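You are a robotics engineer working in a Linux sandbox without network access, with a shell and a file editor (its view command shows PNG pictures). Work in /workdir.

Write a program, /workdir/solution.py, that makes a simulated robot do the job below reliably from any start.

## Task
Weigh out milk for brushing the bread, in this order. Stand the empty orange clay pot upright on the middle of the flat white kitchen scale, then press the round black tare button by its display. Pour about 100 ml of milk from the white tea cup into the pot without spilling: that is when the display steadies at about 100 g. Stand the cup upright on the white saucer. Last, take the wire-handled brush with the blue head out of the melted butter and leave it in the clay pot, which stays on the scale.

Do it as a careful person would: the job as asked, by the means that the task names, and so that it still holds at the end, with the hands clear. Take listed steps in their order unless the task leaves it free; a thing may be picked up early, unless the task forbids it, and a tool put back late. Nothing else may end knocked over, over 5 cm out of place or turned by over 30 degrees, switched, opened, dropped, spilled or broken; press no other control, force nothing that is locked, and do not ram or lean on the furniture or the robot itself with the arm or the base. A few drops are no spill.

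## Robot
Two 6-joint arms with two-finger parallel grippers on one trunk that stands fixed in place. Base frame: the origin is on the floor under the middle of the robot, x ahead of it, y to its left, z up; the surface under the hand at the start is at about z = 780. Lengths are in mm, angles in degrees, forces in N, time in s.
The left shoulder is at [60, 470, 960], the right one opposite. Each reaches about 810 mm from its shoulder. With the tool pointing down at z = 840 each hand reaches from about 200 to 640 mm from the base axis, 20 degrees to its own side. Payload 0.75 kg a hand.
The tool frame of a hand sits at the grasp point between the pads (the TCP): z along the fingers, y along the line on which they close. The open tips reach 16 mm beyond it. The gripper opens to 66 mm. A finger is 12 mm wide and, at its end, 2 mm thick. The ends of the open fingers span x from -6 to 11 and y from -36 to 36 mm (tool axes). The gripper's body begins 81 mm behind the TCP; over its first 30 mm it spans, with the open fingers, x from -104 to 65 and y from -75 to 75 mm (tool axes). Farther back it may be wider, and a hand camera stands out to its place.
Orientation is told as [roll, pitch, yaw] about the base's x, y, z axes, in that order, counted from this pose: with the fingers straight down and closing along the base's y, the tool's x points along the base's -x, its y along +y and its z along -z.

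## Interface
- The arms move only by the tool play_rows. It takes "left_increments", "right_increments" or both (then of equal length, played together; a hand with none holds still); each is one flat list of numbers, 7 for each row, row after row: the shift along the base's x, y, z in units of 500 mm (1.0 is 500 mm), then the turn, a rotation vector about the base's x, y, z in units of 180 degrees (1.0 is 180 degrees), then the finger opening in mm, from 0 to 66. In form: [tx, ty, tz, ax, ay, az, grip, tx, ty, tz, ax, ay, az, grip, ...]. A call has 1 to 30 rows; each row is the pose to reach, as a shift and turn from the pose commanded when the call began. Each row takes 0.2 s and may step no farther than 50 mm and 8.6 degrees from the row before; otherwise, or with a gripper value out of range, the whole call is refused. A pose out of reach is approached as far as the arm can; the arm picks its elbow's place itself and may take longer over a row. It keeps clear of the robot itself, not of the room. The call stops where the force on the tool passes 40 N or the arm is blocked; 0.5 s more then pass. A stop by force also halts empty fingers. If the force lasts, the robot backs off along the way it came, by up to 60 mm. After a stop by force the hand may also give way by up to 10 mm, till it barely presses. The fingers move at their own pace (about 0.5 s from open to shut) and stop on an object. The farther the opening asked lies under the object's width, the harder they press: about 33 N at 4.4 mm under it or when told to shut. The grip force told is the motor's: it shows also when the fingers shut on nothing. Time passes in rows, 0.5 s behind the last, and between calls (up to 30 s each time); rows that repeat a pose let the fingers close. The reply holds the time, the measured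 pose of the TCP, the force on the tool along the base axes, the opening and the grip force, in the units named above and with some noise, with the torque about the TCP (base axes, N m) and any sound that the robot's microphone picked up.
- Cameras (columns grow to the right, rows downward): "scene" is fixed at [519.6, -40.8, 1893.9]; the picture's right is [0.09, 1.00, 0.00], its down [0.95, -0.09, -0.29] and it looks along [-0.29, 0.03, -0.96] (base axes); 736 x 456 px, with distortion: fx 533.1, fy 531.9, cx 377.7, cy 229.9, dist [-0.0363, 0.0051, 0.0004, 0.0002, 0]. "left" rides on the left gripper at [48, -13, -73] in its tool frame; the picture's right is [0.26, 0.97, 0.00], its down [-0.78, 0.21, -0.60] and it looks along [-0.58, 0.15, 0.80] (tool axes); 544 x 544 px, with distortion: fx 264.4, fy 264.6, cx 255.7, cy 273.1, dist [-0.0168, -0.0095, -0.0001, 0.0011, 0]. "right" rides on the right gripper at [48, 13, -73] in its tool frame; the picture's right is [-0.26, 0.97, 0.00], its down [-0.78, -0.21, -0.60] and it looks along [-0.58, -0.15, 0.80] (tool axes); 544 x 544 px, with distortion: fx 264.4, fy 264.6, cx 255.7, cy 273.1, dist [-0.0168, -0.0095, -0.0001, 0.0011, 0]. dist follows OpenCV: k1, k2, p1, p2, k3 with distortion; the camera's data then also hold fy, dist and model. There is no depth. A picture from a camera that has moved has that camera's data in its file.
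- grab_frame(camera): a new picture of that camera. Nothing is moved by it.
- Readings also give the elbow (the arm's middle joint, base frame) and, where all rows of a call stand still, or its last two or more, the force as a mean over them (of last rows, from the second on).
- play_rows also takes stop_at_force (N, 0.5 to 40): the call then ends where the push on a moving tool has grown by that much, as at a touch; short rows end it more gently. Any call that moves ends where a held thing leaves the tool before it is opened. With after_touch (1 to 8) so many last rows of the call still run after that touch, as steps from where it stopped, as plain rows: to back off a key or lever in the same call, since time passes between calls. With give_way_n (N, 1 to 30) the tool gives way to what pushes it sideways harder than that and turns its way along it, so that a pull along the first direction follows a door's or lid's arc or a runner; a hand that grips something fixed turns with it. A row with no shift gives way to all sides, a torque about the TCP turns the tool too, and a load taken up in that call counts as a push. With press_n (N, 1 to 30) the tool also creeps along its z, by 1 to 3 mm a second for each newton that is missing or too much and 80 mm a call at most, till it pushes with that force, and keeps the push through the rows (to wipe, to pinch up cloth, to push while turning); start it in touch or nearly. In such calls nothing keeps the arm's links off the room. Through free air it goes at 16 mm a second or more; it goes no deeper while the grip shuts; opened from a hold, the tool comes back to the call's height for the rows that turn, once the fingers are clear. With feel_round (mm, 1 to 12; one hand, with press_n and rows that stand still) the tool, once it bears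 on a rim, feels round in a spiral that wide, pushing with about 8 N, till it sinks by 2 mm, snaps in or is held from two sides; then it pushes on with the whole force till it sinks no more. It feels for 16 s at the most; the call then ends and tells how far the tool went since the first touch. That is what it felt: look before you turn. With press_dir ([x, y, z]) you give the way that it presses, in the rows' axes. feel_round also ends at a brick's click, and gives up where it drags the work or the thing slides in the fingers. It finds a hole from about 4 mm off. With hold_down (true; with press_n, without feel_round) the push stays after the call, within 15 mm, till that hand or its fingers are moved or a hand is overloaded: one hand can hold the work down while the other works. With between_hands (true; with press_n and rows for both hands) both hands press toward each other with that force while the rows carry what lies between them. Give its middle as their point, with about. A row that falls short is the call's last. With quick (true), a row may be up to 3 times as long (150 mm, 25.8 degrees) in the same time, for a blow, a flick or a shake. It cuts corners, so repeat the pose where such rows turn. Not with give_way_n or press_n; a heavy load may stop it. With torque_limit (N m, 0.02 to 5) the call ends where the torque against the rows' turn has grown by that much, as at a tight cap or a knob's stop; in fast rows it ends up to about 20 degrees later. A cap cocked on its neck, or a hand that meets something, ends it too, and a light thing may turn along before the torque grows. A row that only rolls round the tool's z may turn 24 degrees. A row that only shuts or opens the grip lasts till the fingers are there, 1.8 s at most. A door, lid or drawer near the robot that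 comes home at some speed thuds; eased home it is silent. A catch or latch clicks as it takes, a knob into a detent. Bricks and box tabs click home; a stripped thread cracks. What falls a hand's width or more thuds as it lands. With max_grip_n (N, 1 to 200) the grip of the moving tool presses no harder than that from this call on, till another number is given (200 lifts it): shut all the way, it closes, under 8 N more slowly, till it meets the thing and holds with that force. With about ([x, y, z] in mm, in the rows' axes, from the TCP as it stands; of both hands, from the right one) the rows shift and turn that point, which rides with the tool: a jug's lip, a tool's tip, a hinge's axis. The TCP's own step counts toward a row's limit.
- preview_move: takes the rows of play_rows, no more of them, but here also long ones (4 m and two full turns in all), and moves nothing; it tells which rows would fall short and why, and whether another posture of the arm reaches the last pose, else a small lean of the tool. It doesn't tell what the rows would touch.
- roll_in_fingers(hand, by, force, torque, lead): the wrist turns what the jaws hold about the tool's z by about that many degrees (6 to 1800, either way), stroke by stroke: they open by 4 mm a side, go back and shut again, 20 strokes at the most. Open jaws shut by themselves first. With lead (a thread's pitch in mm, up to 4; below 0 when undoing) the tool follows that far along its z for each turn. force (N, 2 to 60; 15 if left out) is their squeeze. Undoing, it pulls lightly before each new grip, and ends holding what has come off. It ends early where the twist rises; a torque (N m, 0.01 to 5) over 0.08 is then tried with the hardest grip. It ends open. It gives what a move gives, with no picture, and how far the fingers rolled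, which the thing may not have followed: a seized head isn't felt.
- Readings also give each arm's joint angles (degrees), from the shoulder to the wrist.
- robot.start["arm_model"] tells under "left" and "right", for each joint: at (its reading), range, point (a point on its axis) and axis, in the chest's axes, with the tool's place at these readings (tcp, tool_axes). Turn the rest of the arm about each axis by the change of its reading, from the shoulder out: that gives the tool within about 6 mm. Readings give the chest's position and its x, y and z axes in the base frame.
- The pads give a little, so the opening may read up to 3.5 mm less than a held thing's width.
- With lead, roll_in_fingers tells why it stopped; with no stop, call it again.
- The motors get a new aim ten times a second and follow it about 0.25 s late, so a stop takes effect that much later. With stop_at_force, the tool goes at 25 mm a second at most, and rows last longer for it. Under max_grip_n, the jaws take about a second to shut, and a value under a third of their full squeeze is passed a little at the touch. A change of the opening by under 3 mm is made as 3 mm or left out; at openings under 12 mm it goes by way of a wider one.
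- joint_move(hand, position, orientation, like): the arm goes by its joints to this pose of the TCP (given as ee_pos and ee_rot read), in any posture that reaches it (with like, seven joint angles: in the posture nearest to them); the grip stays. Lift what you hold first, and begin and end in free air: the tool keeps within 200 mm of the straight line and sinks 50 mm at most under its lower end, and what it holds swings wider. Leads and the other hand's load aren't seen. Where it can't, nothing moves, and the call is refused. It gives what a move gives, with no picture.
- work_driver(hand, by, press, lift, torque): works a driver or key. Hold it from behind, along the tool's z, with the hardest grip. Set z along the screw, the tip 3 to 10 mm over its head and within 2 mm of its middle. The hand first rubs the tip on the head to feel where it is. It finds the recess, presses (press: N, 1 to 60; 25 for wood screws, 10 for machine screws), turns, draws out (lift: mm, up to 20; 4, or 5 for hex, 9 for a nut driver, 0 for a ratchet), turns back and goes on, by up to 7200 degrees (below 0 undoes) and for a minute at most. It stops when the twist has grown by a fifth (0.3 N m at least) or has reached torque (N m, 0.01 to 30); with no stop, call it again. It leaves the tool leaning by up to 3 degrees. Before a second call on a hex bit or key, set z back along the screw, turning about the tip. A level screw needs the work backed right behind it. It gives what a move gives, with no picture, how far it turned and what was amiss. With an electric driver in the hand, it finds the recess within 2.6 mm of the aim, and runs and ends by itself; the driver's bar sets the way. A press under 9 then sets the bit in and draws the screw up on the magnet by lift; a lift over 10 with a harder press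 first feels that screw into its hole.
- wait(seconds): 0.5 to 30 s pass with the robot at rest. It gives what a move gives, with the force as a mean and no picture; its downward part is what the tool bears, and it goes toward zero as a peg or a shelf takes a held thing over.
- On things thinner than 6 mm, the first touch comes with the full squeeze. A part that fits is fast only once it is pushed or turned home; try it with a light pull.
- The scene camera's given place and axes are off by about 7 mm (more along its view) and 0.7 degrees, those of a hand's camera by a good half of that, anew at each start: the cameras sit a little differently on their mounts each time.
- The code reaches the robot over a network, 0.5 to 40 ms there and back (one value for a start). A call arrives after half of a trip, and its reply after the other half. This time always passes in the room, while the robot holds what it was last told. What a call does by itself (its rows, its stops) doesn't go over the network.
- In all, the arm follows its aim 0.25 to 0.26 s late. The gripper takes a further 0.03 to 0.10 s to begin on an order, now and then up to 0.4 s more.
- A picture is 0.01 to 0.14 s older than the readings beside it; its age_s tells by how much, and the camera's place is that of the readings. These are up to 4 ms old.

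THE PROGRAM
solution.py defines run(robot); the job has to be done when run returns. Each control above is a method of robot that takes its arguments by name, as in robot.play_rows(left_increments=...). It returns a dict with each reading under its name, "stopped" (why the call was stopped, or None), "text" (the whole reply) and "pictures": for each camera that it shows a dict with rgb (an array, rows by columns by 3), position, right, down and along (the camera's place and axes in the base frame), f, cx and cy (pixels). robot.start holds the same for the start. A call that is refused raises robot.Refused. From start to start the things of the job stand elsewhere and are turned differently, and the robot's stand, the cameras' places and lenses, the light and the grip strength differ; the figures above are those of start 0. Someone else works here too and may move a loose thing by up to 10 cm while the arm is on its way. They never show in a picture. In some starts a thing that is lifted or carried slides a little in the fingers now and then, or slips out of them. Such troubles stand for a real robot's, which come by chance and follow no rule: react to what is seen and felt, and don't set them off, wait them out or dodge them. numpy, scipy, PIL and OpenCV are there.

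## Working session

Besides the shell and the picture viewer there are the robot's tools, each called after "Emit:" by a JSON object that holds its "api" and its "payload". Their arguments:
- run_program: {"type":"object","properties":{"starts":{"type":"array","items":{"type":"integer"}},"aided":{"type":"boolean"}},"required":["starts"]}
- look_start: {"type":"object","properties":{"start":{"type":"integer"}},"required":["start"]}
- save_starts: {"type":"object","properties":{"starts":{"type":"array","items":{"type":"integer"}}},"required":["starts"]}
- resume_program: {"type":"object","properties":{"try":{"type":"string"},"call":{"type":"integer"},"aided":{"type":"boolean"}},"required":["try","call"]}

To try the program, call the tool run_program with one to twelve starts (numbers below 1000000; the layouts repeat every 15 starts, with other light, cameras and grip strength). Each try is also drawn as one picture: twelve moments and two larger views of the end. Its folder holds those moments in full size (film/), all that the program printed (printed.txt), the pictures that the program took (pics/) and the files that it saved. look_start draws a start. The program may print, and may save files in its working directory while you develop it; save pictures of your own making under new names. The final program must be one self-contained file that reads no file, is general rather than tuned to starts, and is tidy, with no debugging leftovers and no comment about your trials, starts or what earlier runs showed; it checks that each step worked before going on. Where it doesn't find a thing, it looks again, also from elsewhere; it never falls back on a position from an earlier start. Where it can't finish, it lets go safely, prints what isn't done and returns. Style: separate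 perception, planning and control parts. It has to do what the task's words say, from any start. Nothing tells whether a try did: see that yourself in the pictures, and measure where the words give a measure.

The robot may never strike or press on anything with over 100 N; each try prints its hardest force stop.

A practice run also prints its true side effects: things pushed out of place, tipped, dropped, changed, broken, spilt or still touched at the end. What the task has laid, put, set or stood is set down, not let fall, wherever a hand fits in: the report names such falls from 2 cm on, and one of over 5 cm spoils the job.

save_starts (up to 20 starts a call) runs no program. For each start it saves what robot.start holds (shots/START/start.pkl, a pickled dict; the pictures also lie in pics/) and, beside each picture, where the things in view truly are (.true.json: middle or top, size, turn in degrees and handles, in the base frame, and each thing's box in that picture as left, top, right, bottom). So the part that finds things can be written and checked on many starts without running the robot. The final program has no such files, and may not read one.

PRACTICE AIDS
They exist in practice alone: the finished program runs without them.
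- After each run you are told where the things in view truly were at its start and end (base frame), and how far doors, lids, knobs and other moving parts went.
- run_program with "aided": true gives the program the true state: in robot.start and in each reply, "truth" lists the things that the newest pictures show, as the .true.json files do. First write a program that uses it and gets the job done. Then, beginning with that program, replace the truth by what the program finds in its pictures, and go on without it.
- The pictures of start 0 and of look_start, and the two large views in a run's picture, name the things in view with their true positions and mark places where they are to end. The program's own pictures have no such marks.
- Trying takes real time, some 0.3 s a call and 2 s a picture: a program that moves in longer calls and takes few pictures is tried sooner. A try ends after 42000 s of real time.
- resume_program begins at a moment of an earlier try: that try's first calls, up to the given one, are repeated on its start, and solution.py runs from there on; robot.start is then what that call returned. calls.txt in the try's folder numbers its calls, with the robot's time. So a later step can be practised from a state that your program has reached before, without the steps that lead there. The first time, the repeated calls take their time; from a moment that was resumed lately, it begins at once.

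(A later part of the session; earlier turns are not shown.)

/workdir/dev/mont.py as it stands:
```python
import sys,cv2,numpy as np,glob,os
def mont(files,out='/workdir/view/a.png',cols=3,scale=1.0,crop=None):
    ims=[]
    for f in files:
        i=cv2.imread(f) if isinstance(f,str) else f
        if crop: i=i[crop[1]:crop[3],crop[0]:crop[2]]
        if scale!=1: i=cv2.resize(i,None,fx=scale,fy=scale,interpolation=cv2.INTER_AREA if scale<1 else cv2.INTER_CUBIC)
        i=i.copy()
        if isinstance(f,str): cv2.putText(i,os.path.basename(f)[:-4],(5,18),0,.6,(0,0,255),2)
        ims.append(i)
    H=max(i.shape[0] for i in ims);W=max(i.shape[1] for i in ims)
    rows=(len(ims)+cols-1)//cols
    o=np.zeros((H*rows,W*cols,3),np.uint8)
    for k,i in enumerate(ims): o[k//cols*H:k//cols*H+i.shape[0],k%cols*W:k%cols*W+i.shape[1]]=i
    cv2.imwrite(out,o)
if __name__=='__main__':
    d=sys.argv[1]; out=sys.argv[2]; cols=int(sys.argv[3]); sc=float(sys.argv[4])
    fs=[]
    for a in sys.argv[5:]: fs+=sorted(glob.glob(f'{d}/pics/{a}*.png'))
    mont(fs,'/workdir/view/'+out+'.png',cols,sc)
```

View /workdir/view/a.png

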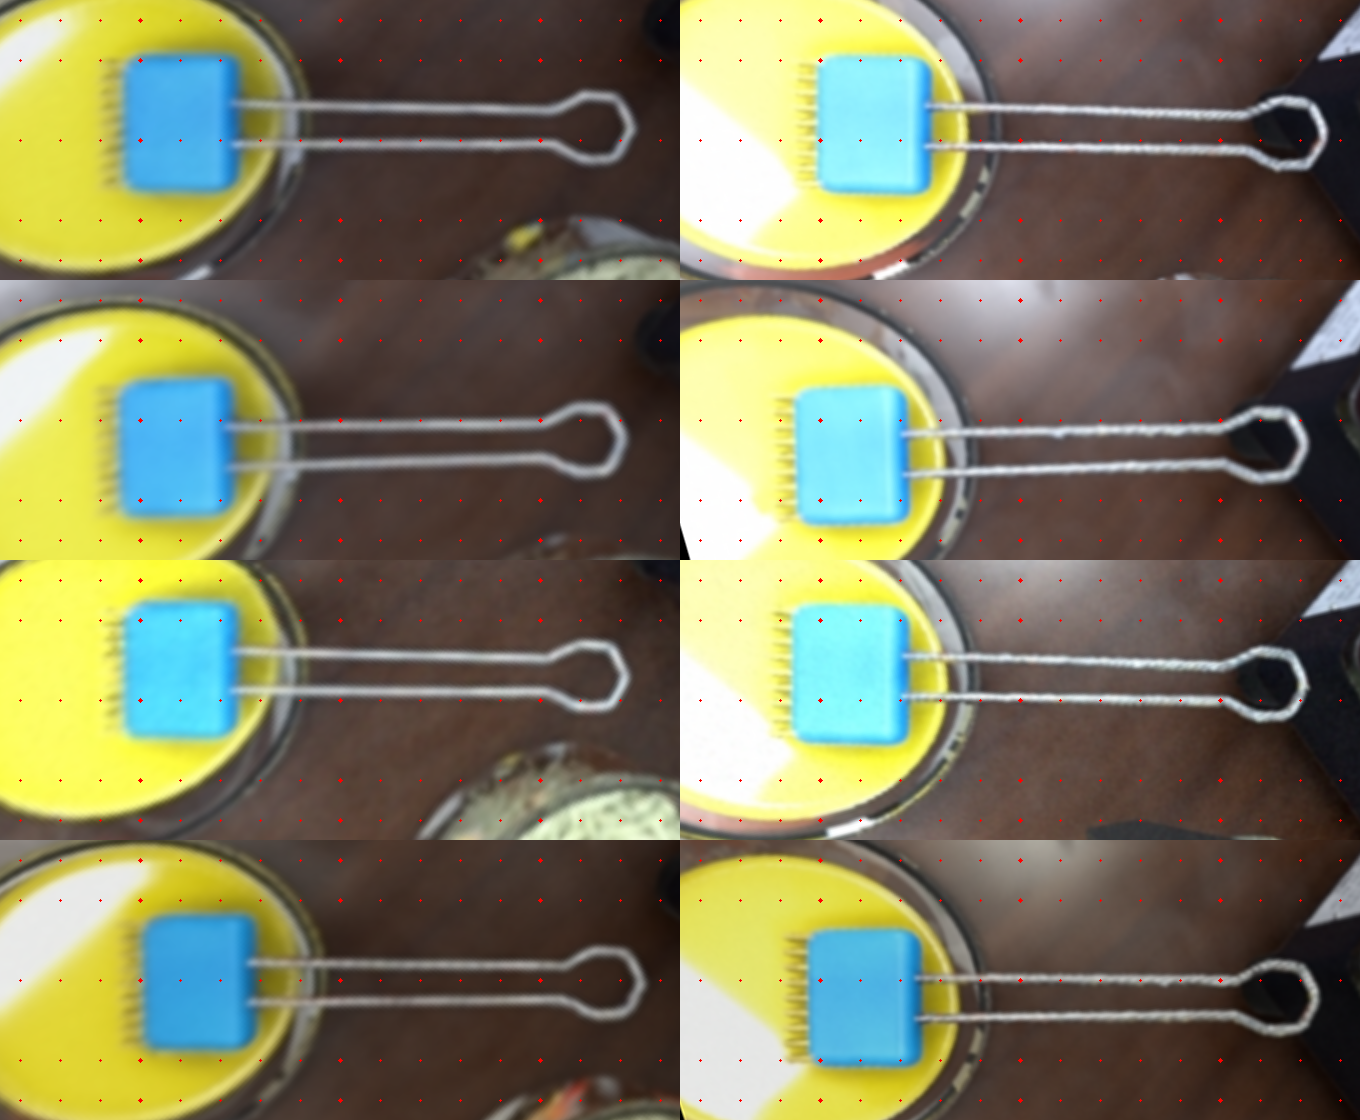

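View /workdir/view/b.png

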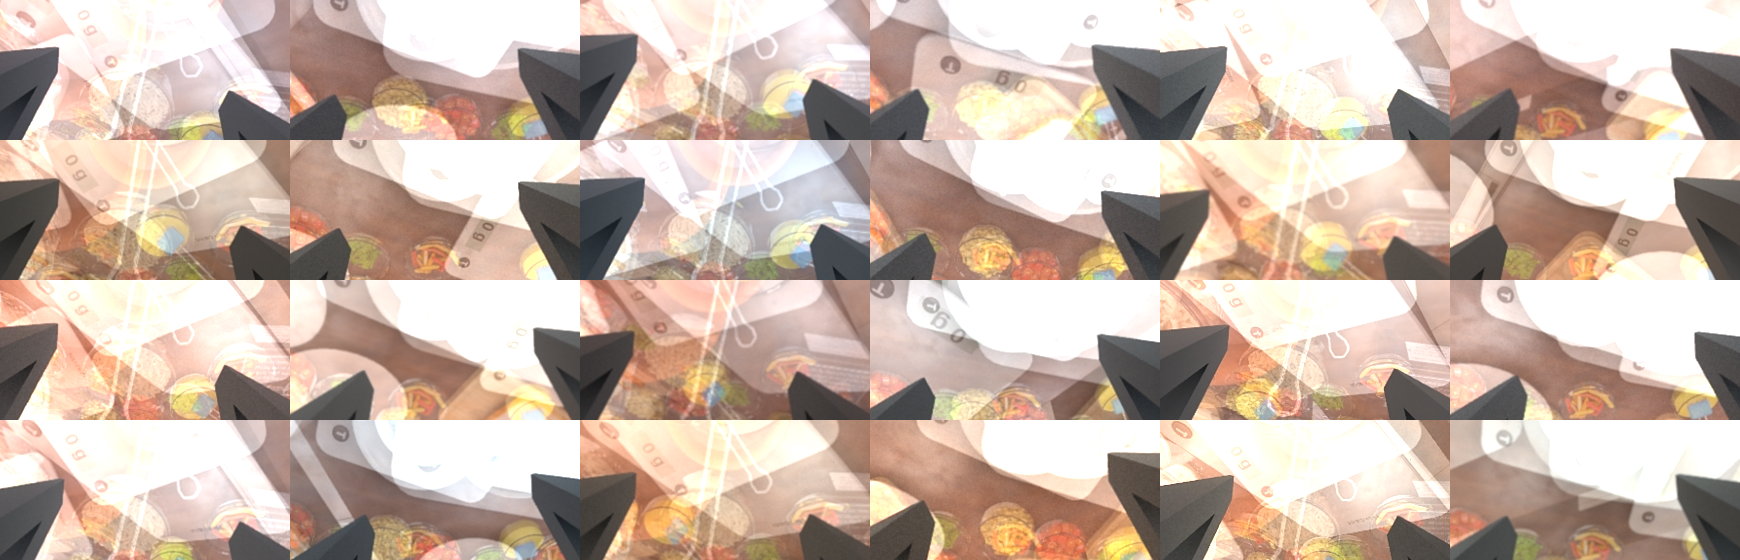

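```bash
cd /workdir; ls; ls src dev; cat src/a_head.py src/b_geom.py
```

```text
dev
pics
runs
shots
solution.py
src
start0
view
dev:
cal.pkl
cal0.py
cal1.py
cal2.py
cal_002_start0.pkl
d1.py
e1.py
e2.py
e3.py
e4.py
e5.py
e6.py
fr.py
fr2.py
fr3.py
kin.py
lag.py
lag2.py
lib.py
mk.sh
model.py
mont.py
p1.py
p2.py
p3.py
p4.py
p5.py
rec.py
s1.py
t1.py
t2.py
t3.py
t4.py
t5.py
xlib.py

src:
a_head.py
b_geom.py
c_perc.py
e_ctrl.py
"""Weigh out 100 g of milk into the clay pot and leave the basting brush in it.

Parts: geometry, perception, planning, control and the job itself.
Lengths are in mm, angles in degrees, weights in g.
"""
from dataclasses import dataclass

import cv2
import numpy as np
from scipy import ndimage
from scipy.optimize import least_squares
from scipy.spatial.transform import Rotation


# =============================================================================
# Geometry
# =============================================================================

X, Y, Z = np.eye(3)


def turn(vector):
    """The rotation matrix of a rotation vector."""
    return Rotation.from_rotvec(vector, degrees=True).as_matrix()


def turn_of(matrix):
    """The rotation vector of a rotation matrix."""
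    return Rotation.from_matrix(matrix).as_rotvec(degrees=True)


def heading(azimuth):
    """The level unit vector (or vectors) with this azimuth."""
    a = np.radians(azimuth)
    return np.stack([np.cos(a), np.sin(a), np.zeros_like(a)], axis=-1)


def azimuth_of(vector):
    return float(np.degrees(np.arctan2(vector[1], vector[0])))


def wrap(angle):
    return (angle + 180.0) % 360.0 - 180.0


def unit(vector):
    return vector / (np.linalg.norm(vector, axis=-1, keepdims=True) + 1e-12)


def level_distance(a, b):
    return float(np.hypot(a[0] - b[0], a[1] - b[1]))


class Pose:
    """A rigid placement: position p and axes R (as columns)."""

    def __init__(self, p=(0.0, 0.0, 0.0), R=None):
        self.p = np.array(p, float)
        self.R = np.eye(3) if R is None else np.array(R, float)

    def __matmul__(self, other):
        return Pose(self.p + self.R @ other.p, self.R @ other.R)

    def __call__(self, points):
        return np.asarray(points, float) @ self.R.T + self.p

    def inverse(self):
        return Pose(-self.R.T @ self.p, self.R.T)

    def shifted(self, shift):
        return Pose(self.p + shift, self.R)

    def nudged(self, six):
        """Shifted by six[:3] and turned about its own origin by six[3:]."""
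        return Pose(self.p + six[:3], turn(six[3:]) @ self.R)

    def toward(self, other, share):
        return self.nudged(share * self.gap_to(other))

    def gap_to(self, other):
        return np.r_[other.p - self.p, turn_of(other.R @ self.R.T)]

    @property
    def yaw(self):
        return azimuth_of(self.R[:, 0])

    @property
    def lean(self):
        """The angle between its z axis and the vertical."""
        return float(np.degrees(np.arccos(np.clip(self.R[2, 2], -1.0, 1.0))))


def upright(p, yaw=0.0):
    return Pose(p, turn(yaw * Z))


FINGERS_DOWN = np.diag([-1.0, 1.0, -1.0])


def fingers_down(p, yaw=0.0):
    return Pose(p, turn(yaw * Z) @ FINGERS_DOWN)


class Linkage:
    """An arm's kinematics: swing, shoulder, elbow and a roll-pitch-roll wrist."""

    FLANGE = np.array([[0.0, 0.0, 1.0], [0.0, 1.0, 0.0], [-1.0, 0.0, 0.0]])

    def __init__(self, model, chest):
        points = np.array(model["point"]) + chest
        self.shoulder, elbow, wrist = points[1], points[3], points[5]
        upper = elbow - self.shoulder
        self.lengths = (np.linalg.norm(upper), np.linalg.norm(wrist - elbow),
                        np.linalg.norm(np.array(model["tcp"]) + chest - wrist))
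        outward = heading(azimuth_of(wrist - self.shoulder))
        self.crank = np.degrees(np.arctan2(upper @ outward, upper[2])) - model["at"][1]
        self.limits = np.array(model["range"])[[0, 1, 3, 4, 5, 6]]

    def forearm_axes(self, q):
        return Rotation.from_euler("ZY", [q[0], q[1] + q[2] - 90.0], degrees=True).as_matrix()

    def elbow(self, q):
        slope = np.radians(q[1] + self.crank)
        return self.shoulder + self.lengths[0] * (np.sin(slope) * heading(q[0]) + np.cos(slope) * Z)

    def pose(self, q):
        forearm = self.forearm_axes(q)
        R = forearm @ Rotation.from_euler("XYX", q[3:], degrees=True).as_matrix() @ self.FLANGE
        return Pose(self.elbow(q) + self.lengths[1] * forearm[:, 0] + self.lengths[2] * R[:, 2], R)

    def wrist(self, pose):
        return pose.p - self.lengths[2] * pose.R[:, 2]

    def joints(self, pose):
        """The elbow-up joint angles that come nearest to the pose."""
        upper, fore, _ = self.lengths
        arm = self.wrist(pose) - self.shoulder
        span = np.clip(np.linalg.norm(arm), 50.0, upper + fore - 0.1)
        rise = np.degrees(np.arctan2(arm[2], np.hypot(arm[0], arm[1])))
        at_shoulder = np.degrees(np.arccos((upper ** 2 + span ** 2 - fore ** 2) / (2 * upper * span)))
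        at_wrist = np.degrees(np.arccos((fore ** 2 + span ** 2 - upper ** 2) / (2 * fore * span)))
        shoulder = 90.0 - rise - at_shoulder - self.crank
        q = [azimuth_of(arm), shoulder, 90.0 - rise + at_wrist - shoulder]
        hand = self.forearm_axes(q).T @ pose.R @ self.FLANGE.T
        return np.r_[q, Rotation.from_matrix(hand).as_euler("XYX", degrees=True)]

    def margin(self, pose):
        """How far the pose is from being out of reach, in mm or degrees; below 0 it is."""
        q = self.joints(pose)
        spare = sum(self.lengths[:2]) - np.linalg.norm(self.wrist(pose) - self.shoulder)
        return float(min(spare, (q - self.limits[:, 0]).min(), (self.limits[:, 1] - q).min(), q[4] - 10.0))
```

```bash
cd /workdir; cat src/c_perc.py
```

```text
# =============================================================================
# Perception
# =============================================================================

# Each cue maps a picture to a value that is high on one kind of surface.
CUES = {
    "white": lambda r, g, b: np.minimum(np.minimum(r, g), b),
    "dark": lambda r, g, b: 1.0 - r,
    "orange": lambda r, g, b: 1.5 * (r - b),
    "blue": lambda r, g, b: b - r,
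}


class View:
    """A picture with its lens, its place, and the part that the fingers leave free."""

    def __init__(self, picture):
        self.rgb = cv2.GaussianBlur(picture["rgb"].astype(np.float32) / 255.0, (0, 0), 0.7)
        self.focal = np.array([picture["f"], picture["fy"]])
        self.centre = np.array([picture["cx"], picture["cy"]])
        self.distortion = picture["dist"]
        axes = np.array([picture["right"], picture["down"], picture["along"]]).T
        self.pose = Pose(picture["position"], Rotation.from_matrix(axes).as_matrix())
        self.free = np.pad(np.ones(np.array(self.rgb.shape[:2]) - 4, np.uint8), 2)
        self.cues = {}

    def pixels(self, points):
        local = self.pose.inverse()(points)
        x, y = np.moveaxis(np.clip(local[..., :2] / np.maximum(local[..., 2:], 1e-3), -1.8, 1.8), -1, 0)
        k1, k2, p1, p2, k3 = self.distortion
        rr = np.minimum(x * x + y * y, 2.8)
        gain = 1 + rr * (k1 + rr * (k2 + rr * k3))
        bent = [x * gain + 2 * p1 * x * y + p2 * (rr + 2 * x * x),
                y * gain + 2 * p2 * x * y + p1 * (rr + 2 * y * y)]
        return np.stack(bent, axis=-1) * self.focal + self.centre

    def sample(self, cue, pixels):
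        """The cue's value at the pixels, and whether each of them can be seen."""
        if cue not in self.cues:
            self.cues[cue] = CUES[cue](*np.moveaxis(self.rgb, -1, 0))
        at = [pixels[..., 1], pixels[..., 0]]
        return (ndimage.map_coordinates(self.cues[cue], at, order=1, mode="nearest"),
                ndimage.map_coordinates(self.free, at, order=0) > 0)

    def hide_wedge(self, apex, first, last):
        """Hides the part of the picture between two directions from a pixel."""
        wedge = np.vstack([apex, apex + 1000 * heading(np.linspace(first, last, 4))[:, :2]])
        corners = [wedge.round().astype(np.int32)]
        cv2.fillPoly(self.free, corners, 0)
        cv2.polylines(self.free, corners, True, 0, 16)


@dataclass
class Edge:
    """Points of an outline in a thing's xy plane, with the directions in which a cue falls."""
    cue: str
    points: np.ndarray
    outward: np.ndarray


def circle(cue, radius, count, centre=(0.0, 0.0, 0.0), sign=1.0):
    rays = heading(np.arange(count) * 360.0 / count)
    return Edge(cue, centre + radius * rays, sign * rays)


def chain(cue, corners, step, z=0.0):
    """The edge along a row of corners; the cue is high on its left."""
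    corners = np.c_[np.array(corners, float), np.full(len(corners), z)]
    points, outward = [], []
    for a, b in zip(corners, corners[1:]):
        count = max(int(np.linalg.norm(b - a) / step), 1)
        points += [a + (b - a) * (k + 0.5) / count for k in range(count)]
        outward += [np.cross(unit(b - a), Z)] * count
    return Edge(cue, np.array(points), np.array(outward))


def rectangle(cue, centre, half, cut, step):
    """The edge of a rectangle, without the last `cut` mm at each corner."""
    (x, y, z), (a, b) = centre, half
    sides = [[(a, cut - b), (a, b - cut)], [(a - cut, b), (cut - a, b)],
             [(-a, b - cut), (-a, cut - b)], [(cut - a, -b), (a - cut, -b)]]
    edges = [chain(cue, np.array(side) + (x, y), step, z) for side in sides]
    return Edge(cue, np.vstack([e.points for e in edges]), np.vstack([e.outward for e in edges]))


@dataclass
class Thing:
    """What a thing looks like, about an origin that is `height` above the surface under it."""
    name: str
    height: float
    edges: list
    colour: tuple           # a cue, its least value, and points of the thing that have it
    grain: float            # the step of the coarse search
    yaws: tuple = (0.0,)


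POT_RADIUS, CUP_RADIUS = 60.3, 43.2
PAN = np.array([0.0, 18.0, 0.0])
BUTTON = np.array([55.0, -86.0, 2.5])
DISPLAY = np.array([2.0, -86.0, 0.5])

POT = Thing("pot", 62.0, [circle("orange", POT_RADIUS, 60)],
            ("orange", 0.4, circle("", 52.0, 10).points), 4.0)
CUP = Thing("cup", 84.5, [circle("white", CUP_RADIUS, 60)],
            ("white", 0.35, circle("", 33.0, 10).points), 3.0)
SAUCER = Thing("saucer", 12.0, [circle("white", 70.3, 60)],
               ("white", 0.45, np.vstack([circle("", r, 7).points for r in (25.0, 58.0)])), 4.0)
SCALE = Thing("scale", 17.5,
              [rectangle("white", (0, 0, 0), (85.0, 110.0), 20.0, 9.0),
               rectangle("dark", DISPLAY, (28.0, 11.0), 2.0, 8.0), circle("dark", 8.5, 10, BUTTON)],
              ("white", 0.4, rectangle("", (0, 0, 0), (73.0, 100.0), 8.0, 45.0).points), 6.0,
              tuple(range(0, 360, 6)))


def likeness(view, thing, places, axes):
    """For each place, how much the picture looks like the thing there, up to 1."""
    total = seen = 0.0
    for edge in thing.edges:
        sides = np.stack([edge.points + s * thing.grain * edge.outward for s in (-0.8, 0.8)]) @ axes.T
        value, free = view.sample(edge.cue, view.pixels(places[:, None, None] + sides))
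        free = free.all(axis=1)
        total = total + (np.tanh((value[:, 0] - value[:, 1]) / 0.12) * free).sum(axis=1)
        seen = seen + free.sum(axis=1)
    return total / (0.7 * seen + 0.3 * sum(len(edge.points) for edge in thing.edges))


def has_colour(view, thing, places, axes):
    cue, least, points = thing.colour
    value, free = view.sample(cue, view.pixels(places[:, None] + points @ axes.T))
    return (((value > least) & free).sum(axis=1) >= 0.75 * free.sum(axis=1)) & (free.mean(axis=1) > 0.2)


def likely_poses(view, thing, places, turns, count=3):
    """The best few matches of the thing that differ from one another."""
    found = []
    for axes in turns:
        near = places[has_colour(view, thing, places, axes)]
        scores = likeness(view, thing, near, axes)
        found += [(scores[k], Pose(near[k], axes)) for k in np.argsort(-scores)[:40]]
    best = []
    for _, pose in sorted(found, key=lambda item: -item[0]):
        if len(best) < count and all(np.abs(pose.gap_to(other)).max() > 3 * thing.grain for other in best):
            best.append(pose)
    return best


def trace(view, edge, pose, reach):
    """Looks across the edge, up to `reach` mm away, for where the picture has it."""
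    pixels = view.pixels(pose(edge.points))
    along = unit(view.pixels(pose(edge.points + np.cross(Z, edge.outward))) - pixels)
    out = view.pixels(pose(edge.points + edge.outward)) - pixels
    across = out - along * (out * along).sum(axis=1, keepdims=True)
    span = np.maximum(reach * np.linalg.norm(across, axis=1), 2.0)[:, None]
    across, shares = unit(across), np.linspace(-1.0, 1.0, 33)
    probes = pixels[:, None] + (span * shares)[..., None] * across[:, None]
    inner, free = view.sample(edge.cue, probes - across[:, None])
    outer, _ = view.sample(edge.cue, probes + across[:, None])
    fall = inner - outer
    peaks = np.pad((fall[:, 1:-1] >= fall[:, :-2]) & (fall[:, 1:-1] > fall[:, 2:]), ((0, 0), (1, 1)))
    merit = peaks * (fall > 0.035) * np.sqrt(np.abs(fall)) * np.exp(-shares ** 2)
    best, rows = merit.argmax(axis=1), np.arange(len(pixels))
    seen = free[:, 16]
    return probes[rows, best], across, seen, seen & free[rows, best] & (merit[rows, best] > 0)


@dataclass
class Sighting:
    pose: Pose
    match: float            # the share of the visible outline that the picture confirms
    visible: float          # the share of the outline that is in view

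    @property
    def trusted(self):
        return self.match > 0.6 and self.match * self.visible > 0.2


def fit(view, thing, guess, doubt):
    """Fits the outline to the picture; doubt is how far each shift and turn may be off."""
    points = np.vstack([edge.points for edge in thing.edges])
    stiffness, change = np.diag(1.0 / np.array(doubt) ** 2), np.zeros(6)
    for reach in np.array([2.0, 1.4, 1.0, 0.6, 0.4]) * thing.grain:
        traces = [trace(view, edge, guess.nudged(change), reach) for edge in thing.edges]
        hits, across, seen, found = (np.concatenate(part) for part in zip(*traces))

        def miss(six):
            return ((view.pixels(guess.nudged(six)(points)) - hits) * across).sum(axis=1)

        for _ in range(3):
            misses = miss(change)
            slope = np.array([miss(change + 0.01 * step) - misses for step in np.eye(6)]).T / 0.01
            spread = max(1.5 * np.median(np.abs(misses[found])), 0.4) if found.any() else 1.0
            weighted = slope.T * (found / (spread ** 2 + misses ** 2))
            change -= np.linalg.solve(weighted @ slope + stiffness, weighted @ misses + stiffness @ change)
    confirmed = found & (np.abs(miss(change)) < 1.3)
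    return Sighting(guess.nudged(change), confirmed.sum() / max(seen.sum(), 1), seen.mean())


def best_fit(view, thing, places, turns, doubt):
    """The best trusted sighting of the thing at one of the places, or None."""
    fits = [fit(view, thing, pose, doubt) for pose in likely_poses(view, thing, places, turns)]
    fits = [sighting for sighting in fits if sighting.trusted]
    return max(fits, key=lambda s: s.match * (0.5 + s.visible), default=None)


def grid(centre, half, step):
    axes = [np.arange(-(h // s), h // s + 1) * s for h, s in zip(half, np.broadcast_to(step, 3))]
    return centre + np.stack(np.meshgrid(*axes), axis=-1).reshape(-1, 3)
```

```bash
cd /workdir; cat src/e_ctrl.py; cat dev/mk.sh; cat dev/rec.py; cat dev/lib.py
```

```text
# =============================================================================
# Control
# =============================================================================

ROW_TIME = 0.2
OPEN, SHUT = 66.0, 0.0
# How far each joint's command runs ahead before friction lets the joint follow.
JOINT_SLACK = np.array([0.07, 0.55, 0.2, 0.1, 0.12, 0.1])


class Halted(Exception):
    """A move ended early: by force, by a block, or because the load left the fingers."""


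class Arm:
    """Moves one arm to poses as its motors read them."""

    def __init__(self, robot, side):
        self.robot, self.side = robot, side
        self.reading = robot.start
        self.linkage = Linkage(robot.start["arm_model"][side], np.array(robot.start["chest position"]))
        self.grip = float(np.clip(self.width, SHUT, OPEN))
        self.slack = np.zeros(6)

    @property
    def pose(self):
        angles = self.reading[self.side + "_ee_rot"]
        R = Rotation.from_euler("xyz", angles, degrees=True).as_matrix() @ FINGERS_DOWN
        return Pose(self.reading[self.side + "_ee_pos"], R)

    @property
    def width(self):
        return self.reading[self.side + "_grip_width"]

    def play(self, steps, **options):
        """Plays rows given as shifts and turns from the present command."""
        rows = np.c_[np.array(steps) / [500, 500, 500, 180, 180, 180], np.full(len(steps), self.grip)]
        self.reading = self.robot.play_rows(**{self.side + "_increments": rows.ravel().tolist()}, **options)
        if self.reading["stopped"]:
            self.slack = np.zeros(6)
            raise Halted(self.reading["stopped"])

    def follow(self, poses, **options):
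        """Goes through the poses, one a row, taking up the joints' slack on the way."""
        link = self.linkage
        anchor = link.joints(self.pose)
        command = link.pose(anchor + self.slack)
        aim, steps = self.slack.copy(), []
        for pose in poses:
            q = link.joints(pose)
            moved = np.abs(q - anchor) > 0.08
            aim[moved] = (JOINT_SLACK * np.sign(q - anchor))[moved]
            anchor[moved] = q[moved]
            self.slack = self.slack + np.clip(aim - self.slack, -JOINT_SLACK * 0.7, JOINT_SLACK * 0.7)
            offset = link.pose(q).gap_to(link.pose(q + self.slack))
            steps.append(command.gap_to(pose.nudged(offset)))
        self.play(steps, **options)

    def between(self, start, end, share):
        """A pose on the straight way; a wide turn goes the way round that the wrist allows."""
        pose = start.toward(end, share)
        a, b = self.linkage.joints(start), self.linkage.joints(end)
        if np.abs(a - b).max() > 90.0:
            pose.R = self.linkage.pose(a + share * (b - a)).R
        return pose

    def move(self, *goals, speed=140.0, turn_speed=28.0, **options):
        """Goes through the goals, starting and ending softly."""
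        poses = [self.pose, *goals]
        times = [0.0]
        for a, b in zip(poses, poses[1:]):
            angle = 2 * np.linalg.norm(a.gap_to(self.between(a, b, 0.5))[3:])
            times.append(times[-1] + max(np.linalg.norm(b.p - a.p) / speed, angle / turn_speed, 0.01))

        def at(time):
            k = min(np.searchsorted(times, time, side="right"), len(goals))
            return self.between(poses[k - 1], poses[k], (time - times[k - 1]) / (times[k] - times[k - 1]))

        legs = int(np.ceil(times[-1] / (25 * ROW_TIME)))
        rows = int(np.ceil(times[-1] / legs / ROW_TIME)) + 3
        pace = np.minimum(np.minimum(np.arange(1, rows + 1), np.arange(rows, 0, -1)), 4)
        shares = np.r_[np.cumsum(pace) / pace.sum(), 1.0]
        for leg in range(legs):
            self.follow([at((leg + s) / legs * times[-1]) for s in shares], **options)

    def settle(self, goal, within=1.2, tries=4):
        """Corrects what the soft joints left short; tells the distance that remains."""
        for _ in range(tries):
            gap = self.pose.gap_to(goal)
            if np.linalg.norm(gap[:3]) < within and np.linalg.norm(gap[3:]) < 0.8:
                break
            self.move(goal, speed=60.0)
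        return float(np.linalg.norm(goal.p - self.pose.p))

        self.grip = float(opening)
        self.play(np.zeros((4, 6)))

    def wait(self, seconds):
        self.reading = self.robot.wait(seconds=seconds)

#!/bin/bash
cd /workdir; cat src/a_head.py src/b_geom.py src/e_ctrl.py dev/model.py dev/rec.py $1 > solution.py; echo "$2" >> solution.py
import pickle
class Rec:
    """development wrapper: logs every call"""
    def __init__(s,r):
        s.r=r; s.start=dict(r.start); s.start.setdefault('arm_model',ARM_MODEL); s.start.update({} if 'left_ee_pos' in s.start else r.wait(seconds=.5)); s.Refused=r.Refused; s.log=[('start',{},r.start)]; s.truth={}; s.upd(r.start)
    def upd(s,d):
        for t in d.get('truth',[]) or []:
            if t['name']=='saucer' and 'top' not in t: continue
            s.truth[t['name']]=t
    def __getattr__(s,n):
        def f(**k):
            d=getattr(s.r,n)(**k); s.log.append((n,k,d)); s.upd(d)
            if d.get('stopped'): print('STOPPED',len(s.log)-1,d['stopped'])
            for l in d['text'].split('\n'):
                if not l.startswith(('left_','right_','time_s','chest','taken','left joints','right joints')): print('TEXT',len(s.log)-1,l)
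            return d
        return f
    def save(s): pickle.dump(s.log,open('log.pkl','wb'))
def rep(a,goal=None,tag=''):
    d=a.reading;h=a.side
    print(tag,h,'#%d'%(len(a.robot.log)-1),'t',d['time_s'],'p',a.pose.p,'' if goal is None else 'err %s'%(-a.pose.gap_to(goal)).round(1),'F',d[h+'_force'],'T',d[h+'_wrist_torque'],'w',d[h+'_grip_width'],d[h+'_finger_force'])
np.set_printoptions(suppress=True,precision=1,linewidth=200)
import pickle,glob,time,sys,os
for f in('a_head','b_geom','c_perc'): exec(open(f'/workdir/src/{f}.py').read())
from mont import mont
np.set_printoptions(suppress=True,precision=1,linewidth=200,formatter={'float':lambda v:'%5.1f'%v})
SIDE={'left':1,'right':-1}
def toolpose(d,h): return Pose(d[h+'_ee_pos'],Rotation.from_euler('xyz',d[h+'_ee_rot'],degrees=True).as_matrix()@FINGERS_DOWN)
def shots(run):
    L=pickle.load(open(run+'/log.pkl','rb')); T={}; out=[]
    for i,(n,a,d) in enumerate(L):
        if 'left_ee_pos' in d: last=d
        for t in d.get('truth',[]) or []:
            if not(t['name']=='saucer' and 'top' not in t): T[t['name']]=t
        if n=='grab_frame':
            c=a['camera']; out.append(dict(i=i,cam=c,tag=d.get('tag'),pic=d['pictures'][c],T=dict(T),last=last))
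    return out
def SURVEY(): return sorted([r for r in glob.glob('/workdir/runs/01[01]_*') if r[-10:]!='010_start4'],key=lambda r:int(r.split('start')[-1]))
def truepos(T,n):
    if n=='pot': c=T['clay pot']['centre']; return np.r_[c[:2],c[2]+30]
    if n=='cup': return np.r_[T['tea cup']['centre'][:2],864.5]-17.7*heading(T['tea cup']['yaw'])
    if n=='saucer': return np.r_[T['saucer']['top'][:2],792]
    if n=='scale': return np.r_[T['kitchen scale']['centre'][:2],797.5]
def handview(s,B=np.eye(3),shift=np.zeros(3)):
    v=View(s['pic']); h=s['cam']; t=toolpose(s['last'],h); g=SIDE[h]; w=s['last'][h+'_grip_width']
    tips=v.pixels(t([[6,-g*(w/2),16],[6,g*(w/2),16]])-t.R@shift)
    for p,(a,b) in zip(tips,((183,105),(20,95))): v.hide_wedge(p,90+g*(a-90),90+g*(b-90))
    v.pose=Pose(t.p+B@(v.pose.p-t.p+t.R@shift),B@v.pose.R); v.tool=Pose(t.p,B@t.R)
    return v
def draw(v,items,label='',mask=True):
    im=(v.rgb[...,::-1]*255).astype(np.uint8).copy()
    if mask: im[v.free==0,2]=np.minimum(im[v.free==0,2].astype(int)+60,255)
    for th,pose in items:
        for e in th.edges:
            for u in v.pixels(pose(e.points)): cv2.circle(im,tuple((u*8).round().astype(int).tolist()),10,(0,255,0),-1,cv2.LINE_AA,3)
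    cv2.putText(im,label,(5,im.shape[0]-10),0,.8,(0,255,255),2); return im
```

```bash
cd /workdir; for f in e3 e4 e5 e6; do echo "#### $f"; cat dev/$f.py; done
```

```text
#### e3
np.set_printoptions(suppress=True,precision=1,linewidth=200)
def run(robot):
    r=Rec(robot); L=Arm(r,'left'); R=Arm(r,'right'); T=r.truth
    def go(a,g,tag='',settle=True,say=False,**k):
        n=len(r.log)
        for t in range(3):
            try:
                a.move(g,**k); e=(-a.pose.gap_to(g)).round(1)
                if settle: a.settle(g)
                break
            except Halted as h: rep(a,g,tag+' HALT'); e=np.zeros(6)
        if say: rep(a,g,tag+(' first %s n%d'%(e[:3],len(r.log)-n) if settle else ''))
    def pic(c): r.grab_frame(camera=c)
    def tr(n): print('   truth',[T[n].get(k) for k in('name','centre','yaw','tilt','foot_top_z')])
    try:
        go(R,fingers_down([300,-330,1020],30),'park',False)
        pan=np.array(T['kitchen scale pan']['top'])
        az=azimuth_of(L.linkage.shoulder-pan)
        yaw=az-90
        for k in range(2):
            pot=np.array(T['clay pot']['centre'])
            g=fingers_down(np.r_[pot[:2],843-15]+56*heading(az),yaw)
            go(L,g.shifted(70*Z),'hover',k); pic('left')
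        go(L,g,'down',speed=60); pic('left')
        L.set_grip(0); rep(L,g,'shut'); pic('left')
        go(L,g.shifted(45*Z),'lift',speed=50); pic('left'); tr('clay pot')
        e=fingers_down(np.r_[pan[:2],861-15]+56*heading(az),yaw)
        go(L,e.shifted(27*Z),'over',speed=80); pic('left'); tr('clay pot')
        for dz in (8,4,0,-3):
            go(L,e.shifted(dz*Z),'lower',False,speed=30)
        pic('left'); tr('clay pot')
        L.set_grip(40)
        go(L,e.shifted(70*Z),'up',False); L.set_grip(66); pic('left'); tr('clay pot')
        go(L,fingers_down([280,280,1000],-30),'park',False)
        b=np.array(T['kitchen scale tare button']['handles'][0])
        g=fingers_down(b+16*Z,30)
        go(R,g.shifted(90*Z),'btn',False); pic('right'); R.set_grip(0)
        go(R,g.shifted(15*Z),'btn'); pic('right')
        for dz in (5,0,-3,-3):
            go(R,g.shifted(dz*Z),'press',False,speed=30); 
        go(R,g.shifted(90*Z),'up',False); R.set_grip(66); pic('right')
        HOLD=Pose([0,41,-15],turn(10*Y)@np.diag([1.,-1,-1]))
        for k in range(2):
            c=T['tea cup']; cup=np.r_[c['centre'][:2],865]-18*heading(c['yaw'])
            h=max(range(150,281,10),key=lambda h:min(R.linkage.margin(upright(cup,c['yaw']-h)@HOLD),30)-abs(h-200)*.05)
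            C=upright(cup,c['yaw']-h); g=C@HOLD
            go(R,g.shifted(70*Z),'hover',k); pic('right')
        print('h',h)
        go(R,g,'down',speed=60); pic('right')
        R.set_grip(0); rep(R,g,'shut'); pic('right')
        go(R,g.shifted(30*Z),'lift',speed=50,say=1); pic('right'); tr('tea cup')
        disp=b+[-53,0,-3]
        d=unit(np.array([.6,.1,-.8])); xx=np.array([-.7,-.5,-.6]); xx=unit(xx-d*(xx@d))
        RL=np.c_[xx,np.cross(d,xx),d]; cam=disp+[-178,5,138]
        psi=257
        def pour(th,back=8):
            lipz=861+16+min(85*np.cos(np.radians(th)),(55-back)/np.tan(np.radians(max(th,1))))+max(th-58,0)*1.5
            return upright(np.r_[pan[:2],lipz]-back*heading(psi),psi)@Pose(R=turn(th*Y))@Pose([-43,0,0])@HOLD
        s=upright(np.r_[pan[:2],965]+100*heading(psi),psi)@HOLD
        go(R,upright(cup+100*Z,C.yaw)@HOLD,'rise',False,speed=60)
        go(R,s,'near',False,speed=70,say=1); pic('right'); tr('tea cup')
        go(R,pour(30).shifted(60*heading(psi)),'tilt',False,speed=50,turn_speed=10,say=1)
        go(R,pour(36),'tilt',speed=50,turn_speed=10,say=1); pic('right'); tr('tea cup')
        W=Pose(cam-RL@[48,-13,-73],RL)
        go(L,W.shifted([-20,120,40]),'prewatch',False);go(L,W,'watch',False); pic('left'); pic('scene')
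        print('POUR at',len(r.log))
        for th in range(38,72,2):
            g=pour(th); go(R,g,'th %d'%th,False,speed=50,turn_speed=5,say=1); pic('left'); R.wait(1); pic('left'); R.wait(1.5); pic('left'); tr('tea cup')
            if th%10==0: pic('right')
        R.move(pour(50),pour(36),speed=50,turn_speed=15); pic('left'); R.wait(2); pic('left')
        go(L,W.shifted([-20,120,40]),'prewatch',False); go(L,fingers_down([280,280,1000],-30),'park',False)
        go(R,pour(30).shifted(60*heading(psi)),'tilt',False,speed=50,turn_speed=10)
        go(R,s,'near',False,speed=70); pic('right'); tr('tea cup')
        sa=np.array(T['saucer']['top'])
        e=upright(sa+85*Z,psi-30)@HOLD
        go(R,e.shifted(50*Z),'saucer',speed=80); pic('right')
        for dz in (12,8,4,0,-3):
            go(R,e.shifted(dz*Z),'lower',False,speed=30,say=1)
        pic('right'); tr('tea cup')
        R.set_grip(40); go(R,e.shifted(100*Z),'up',False); R.set_grip(66); pic('right'); tr('tea cup')
    finally: r.save()
#### e4
np.set_printoptions(suppress=True,precision=1,linewidth=200)
def run(robot):
    r=Rec(robot); L=Arm(r,'left'); R=Arm(r,'right'); T=r.truth; R.grip=0.
    def pic(c): r.grab_frame(camera=c)
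    def lip():
        c=T['tea cup']; t=np.radians(c['tilt']); h=heading(c['yaw']); hd=np.cos(t)*h+np.sin(t)*Z; up=-np.sin(t)*h+np.cos(t)*Z
        p=np.array(c['centre'])-(17.7+43)*hd+42.5*up
        print('t',R.reading['time_s'],'lip',p-[361,20,861],'tilt',c['tilt'])
    try:
        HOLD=Pose([0,41,-15],turn(10*Y)@np.diag([1.,-1,-1])); psi=257; pan=np.array([352,20,0.])
        def pour(th):
            lipz=861+GAP+min(85*np.cos(np.radians(th)),(55-BACK)/np.tan(np.radians(max(th,1))))+max(th-58,0)*RISE
            return upright(np.r_[pan[:2],lipz]-BACK*heading(psi),psi)@Pose(R=turn(th*Y))@Pose([-43,0,0])@HOLD
        R.move(pour(42),turn_speed=6,speed=30); R.settle(pour(42)); pic('left'); lip()
        for a,b,n,w in PLAN:
            if n: R.follow([pour(t) for t in np.linspace(a,b,n+1)[1:]])
            pic('left'); lip()
            if w: R.wait(w); pic('left')
        R.move(pour(40),speed=50,turn_speed=20); R.wait(2); pic('left'); pic('scene')
    finally: r.save()
#### e5
np.set_printoptions(suppress=True,precision=1,linewidth=200)
def run(robot):
    r=Rec(robot); L=Arm(r,'left'); R=Arm(r,'right'); T=r.truth
    def go(a,g,tag='',settle=True,say=False,**k):
        a.move(g,**k)
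        if settle: a.settle(g)
        if say: rep(a,g,tag)
    def pic(c): r.grab_frame(camera=c)
    def tr(n): print('   truth',[T[n].get(k) for k in('name','centre','yaw','tilt','foot_top_z')])
    try:
        pic('scene'); b=T['basting brush']; t=np.radians(b['tilt']); d=np.cos(t)*heading(b['yaw'])+np.sin(t)*Z
        tip=np.array(b['centre'])-74*d; S=112
        g=fingers_down(tip+S*d,b['yaw']); g.R=g.R@turn(-15*Y)
        print('tool z',g.R[:,2])
        go(L,g.shifted(130*Z),'high',False); pic('left')
        go(L,g.shifted(60*Z),'hover'); pic('left'); L.set_grip(40)
        go(L,g,'down',speed=50,say=1); pic('left')
        L.set_grip(0); rep(L,g,'shut'); pic('left'); tr('basting brush')
        go(L,g.shifted(60*Z),'lift',speed=50,say=1); pic('left'); tr('basting brush')
        B=upright(tip,b['yaw']); H=B.inverse()@g
        pot=np.array(T['clay pot']['centre']); az=azimuth_of(L.linkage.shoulder-pot)
        e=upright(np.r_[pot[:2],811]-24*heading(az),az)@H
        go(L,g.shifted(105*Z),'lift',False); pic('left')
        go(L,e.shifted(80*Z),'over',speed=90,say=1); pic('left'); pic('scene'); tr('basting brush')
        go(L,e.shifted(12*Z),'in',speed=40,say=1); pic('left'); tr('basting brush')
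        for dz in (6,2,-2): go(L,e.shifted(dz*Z),'lower',False,speed=30,say=1); pic('left'); tr('basting brush')
        L.set_grip(30); pic('left'); tr('basting brush')
        go(L,e.shifted(100*Z),'up',False); L.set_grip(66); pic('left'); tr('basting brush')
    finally: r.save()
#### e6
np.set_printoptions(suppress=True,precision=1,linewidth=200)
SIDE={'left':1,'right':-1}
def margin(k,pose):
    q=k.joints(pose); span=np.linalg.norm(k.wrist(pose)-k.shoulder)
    return min((575-span)/2,(q-k.limits[:,0]).min()-8,(k.limits[:,1]-q).min()-8,q[4]-12)
def look_pose(arm,target,distance,swing=0.):
    k=arm.linkage; s=SIDE[arm.side]; best=None
    for lean in range(0,41,5):
        az=azimuth_of(target-k.shoulder)
        R=turn(az*Z)@turn(-lean*Y)@turn((swing+s*15)*Z)@FINGERS_DOWN
        ray=R@unit(np.array([-.15,.04*s,1]))
        p=Pose(target-distance*ray-R@[48,-13*s,-73],R)
        if margin(k,p)>10: return p
    return p
def run(robot):
    r=Rec(robot); L=Arm(r,'left'); R=Arm(r,'right'); T=r.truth; r.tags={}
    def go(a,g,settle=False,**k):
        for t in range(3):
            try:
                a.move(g,speed=180,turn_speed=35,**k)
                if settle: a.settle(g,2,2)
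                break
            except Halted as h: rep(a,g,' HALT')
    seen={}
    def pic(c,tag):
        d=r.grab_frame(camera=c); d['tag']=tag
        for n in('clay pot','tea cup','saucer','basting brush','kitchen scale','melted butter bowl'):
            if n in T:
                p=np.array(T[n].get('centre') or T[n]['top'])
                if n in seen and np.linalg.norm(p-seen[n])>3: print('MOVED',tag,n,seen[n],p,T[n]['yaw'],T[n].get('tilt'))
                seen[n]=p
    park=lambda a:go(a,fingers_down([250,SIDE[a.side]*560,1020],SIDE[a.side]*10))
    try:
        park(R); park(L); pic('scene','scene')
        sc=np.r_[T['kitchen scale']['centre'][:2],798]
        go(L,look_pose(L,sc,310)); pic('left','scale')
        pot=lambda:np.r_[T['clay pot']['centre'][:2],843]
        go(L,look_pose(L,pot(),270)); pic('left','pot')
        az=azimuth_of(L.linkage.shoulder-sc)
        g=fingers_down(pot()+56*heading(az)+55*Z,az-90); print('pot margin',margin(L.linkage,g.shifted(-70*Z)))
        go(L,g); pic('left','pothover')
        def brush():
            b=T['basting brush']; t=np.radians(b['tilt']); d=np.cos(t)*heading(b['yaw'])+np.sin(t)*Z
            return np.array(b['centre']),d,b['yaw']
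        c,d,y=brush(); go(L,look_pose(L,c,250)); pic('left','brush')
        c,d,y=brush()
        for lean in range(0,31,5):
            g=fingers_down(c+38*d,y); g.R=g.R@turn(-lean*Y)
            if margin(L.linkage,g.shifted(45*Z-25*heading(y)))>0: break
        print('brush lean',lean,margin(L.linkage,g))
        go(L,g.shifted(45*Z-25*heading(y))); pic('left','brushhover')
        go(L,fingers_down([280,250,1000],-30))
        disp=sc+[2,-86,0]
        d=unit(np.array([.6,.1,-.8])); xx=np.array([-.7,-.5,-.6]); xx=unit(xx-d*(xx@d))
        RL=np.c_[xx,np.cross(d,xx),d]; W=Pose(disp+[-178,5,138]-RL@[48,-13,-73],RL)
        go(L,W.shifted([-20,120,40]));go(L,W); pic('left','watch'); go(L,W.shifted([-20,120,60])); park(L)
        go(R,look_pose(R,sc,310)); pic('right','scale')
        b=sc+[55,-86,3]; go(R,fingers_down(b+90*Z,30)); pic('right','button')
        cup=lambda:np.r_[T['tea cup']['centre'][:2],865]-17.7*heading(T['tea cup']['yaw'])
        go(R,look_pose(R,cup(),250)); pic('right','cup')
        HOLD=Pose([0,41,-15],turn(10*Y)@np.diag([1.,-1,-1])); cy=T['tea cup']['yaw']
        h=max(range(150,281,10),key=lambda h:min(margin(R.linkage,upright(cup(),cy-h)@HOLD),25)-abs(h-200)*.05)
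        g=upright(cup(),cy-h)@HOLD; print('cup margin',h,margin(R.linkage,g))
        go(R,g.shifted(70*Z)); pic('right','cuphover')
        sa=np.array(T['saucer']['top']); go(R,look_pose(R,sa,290)); pic('right','saucer'); pic('scene','scene2')
    finally: r.save()
```

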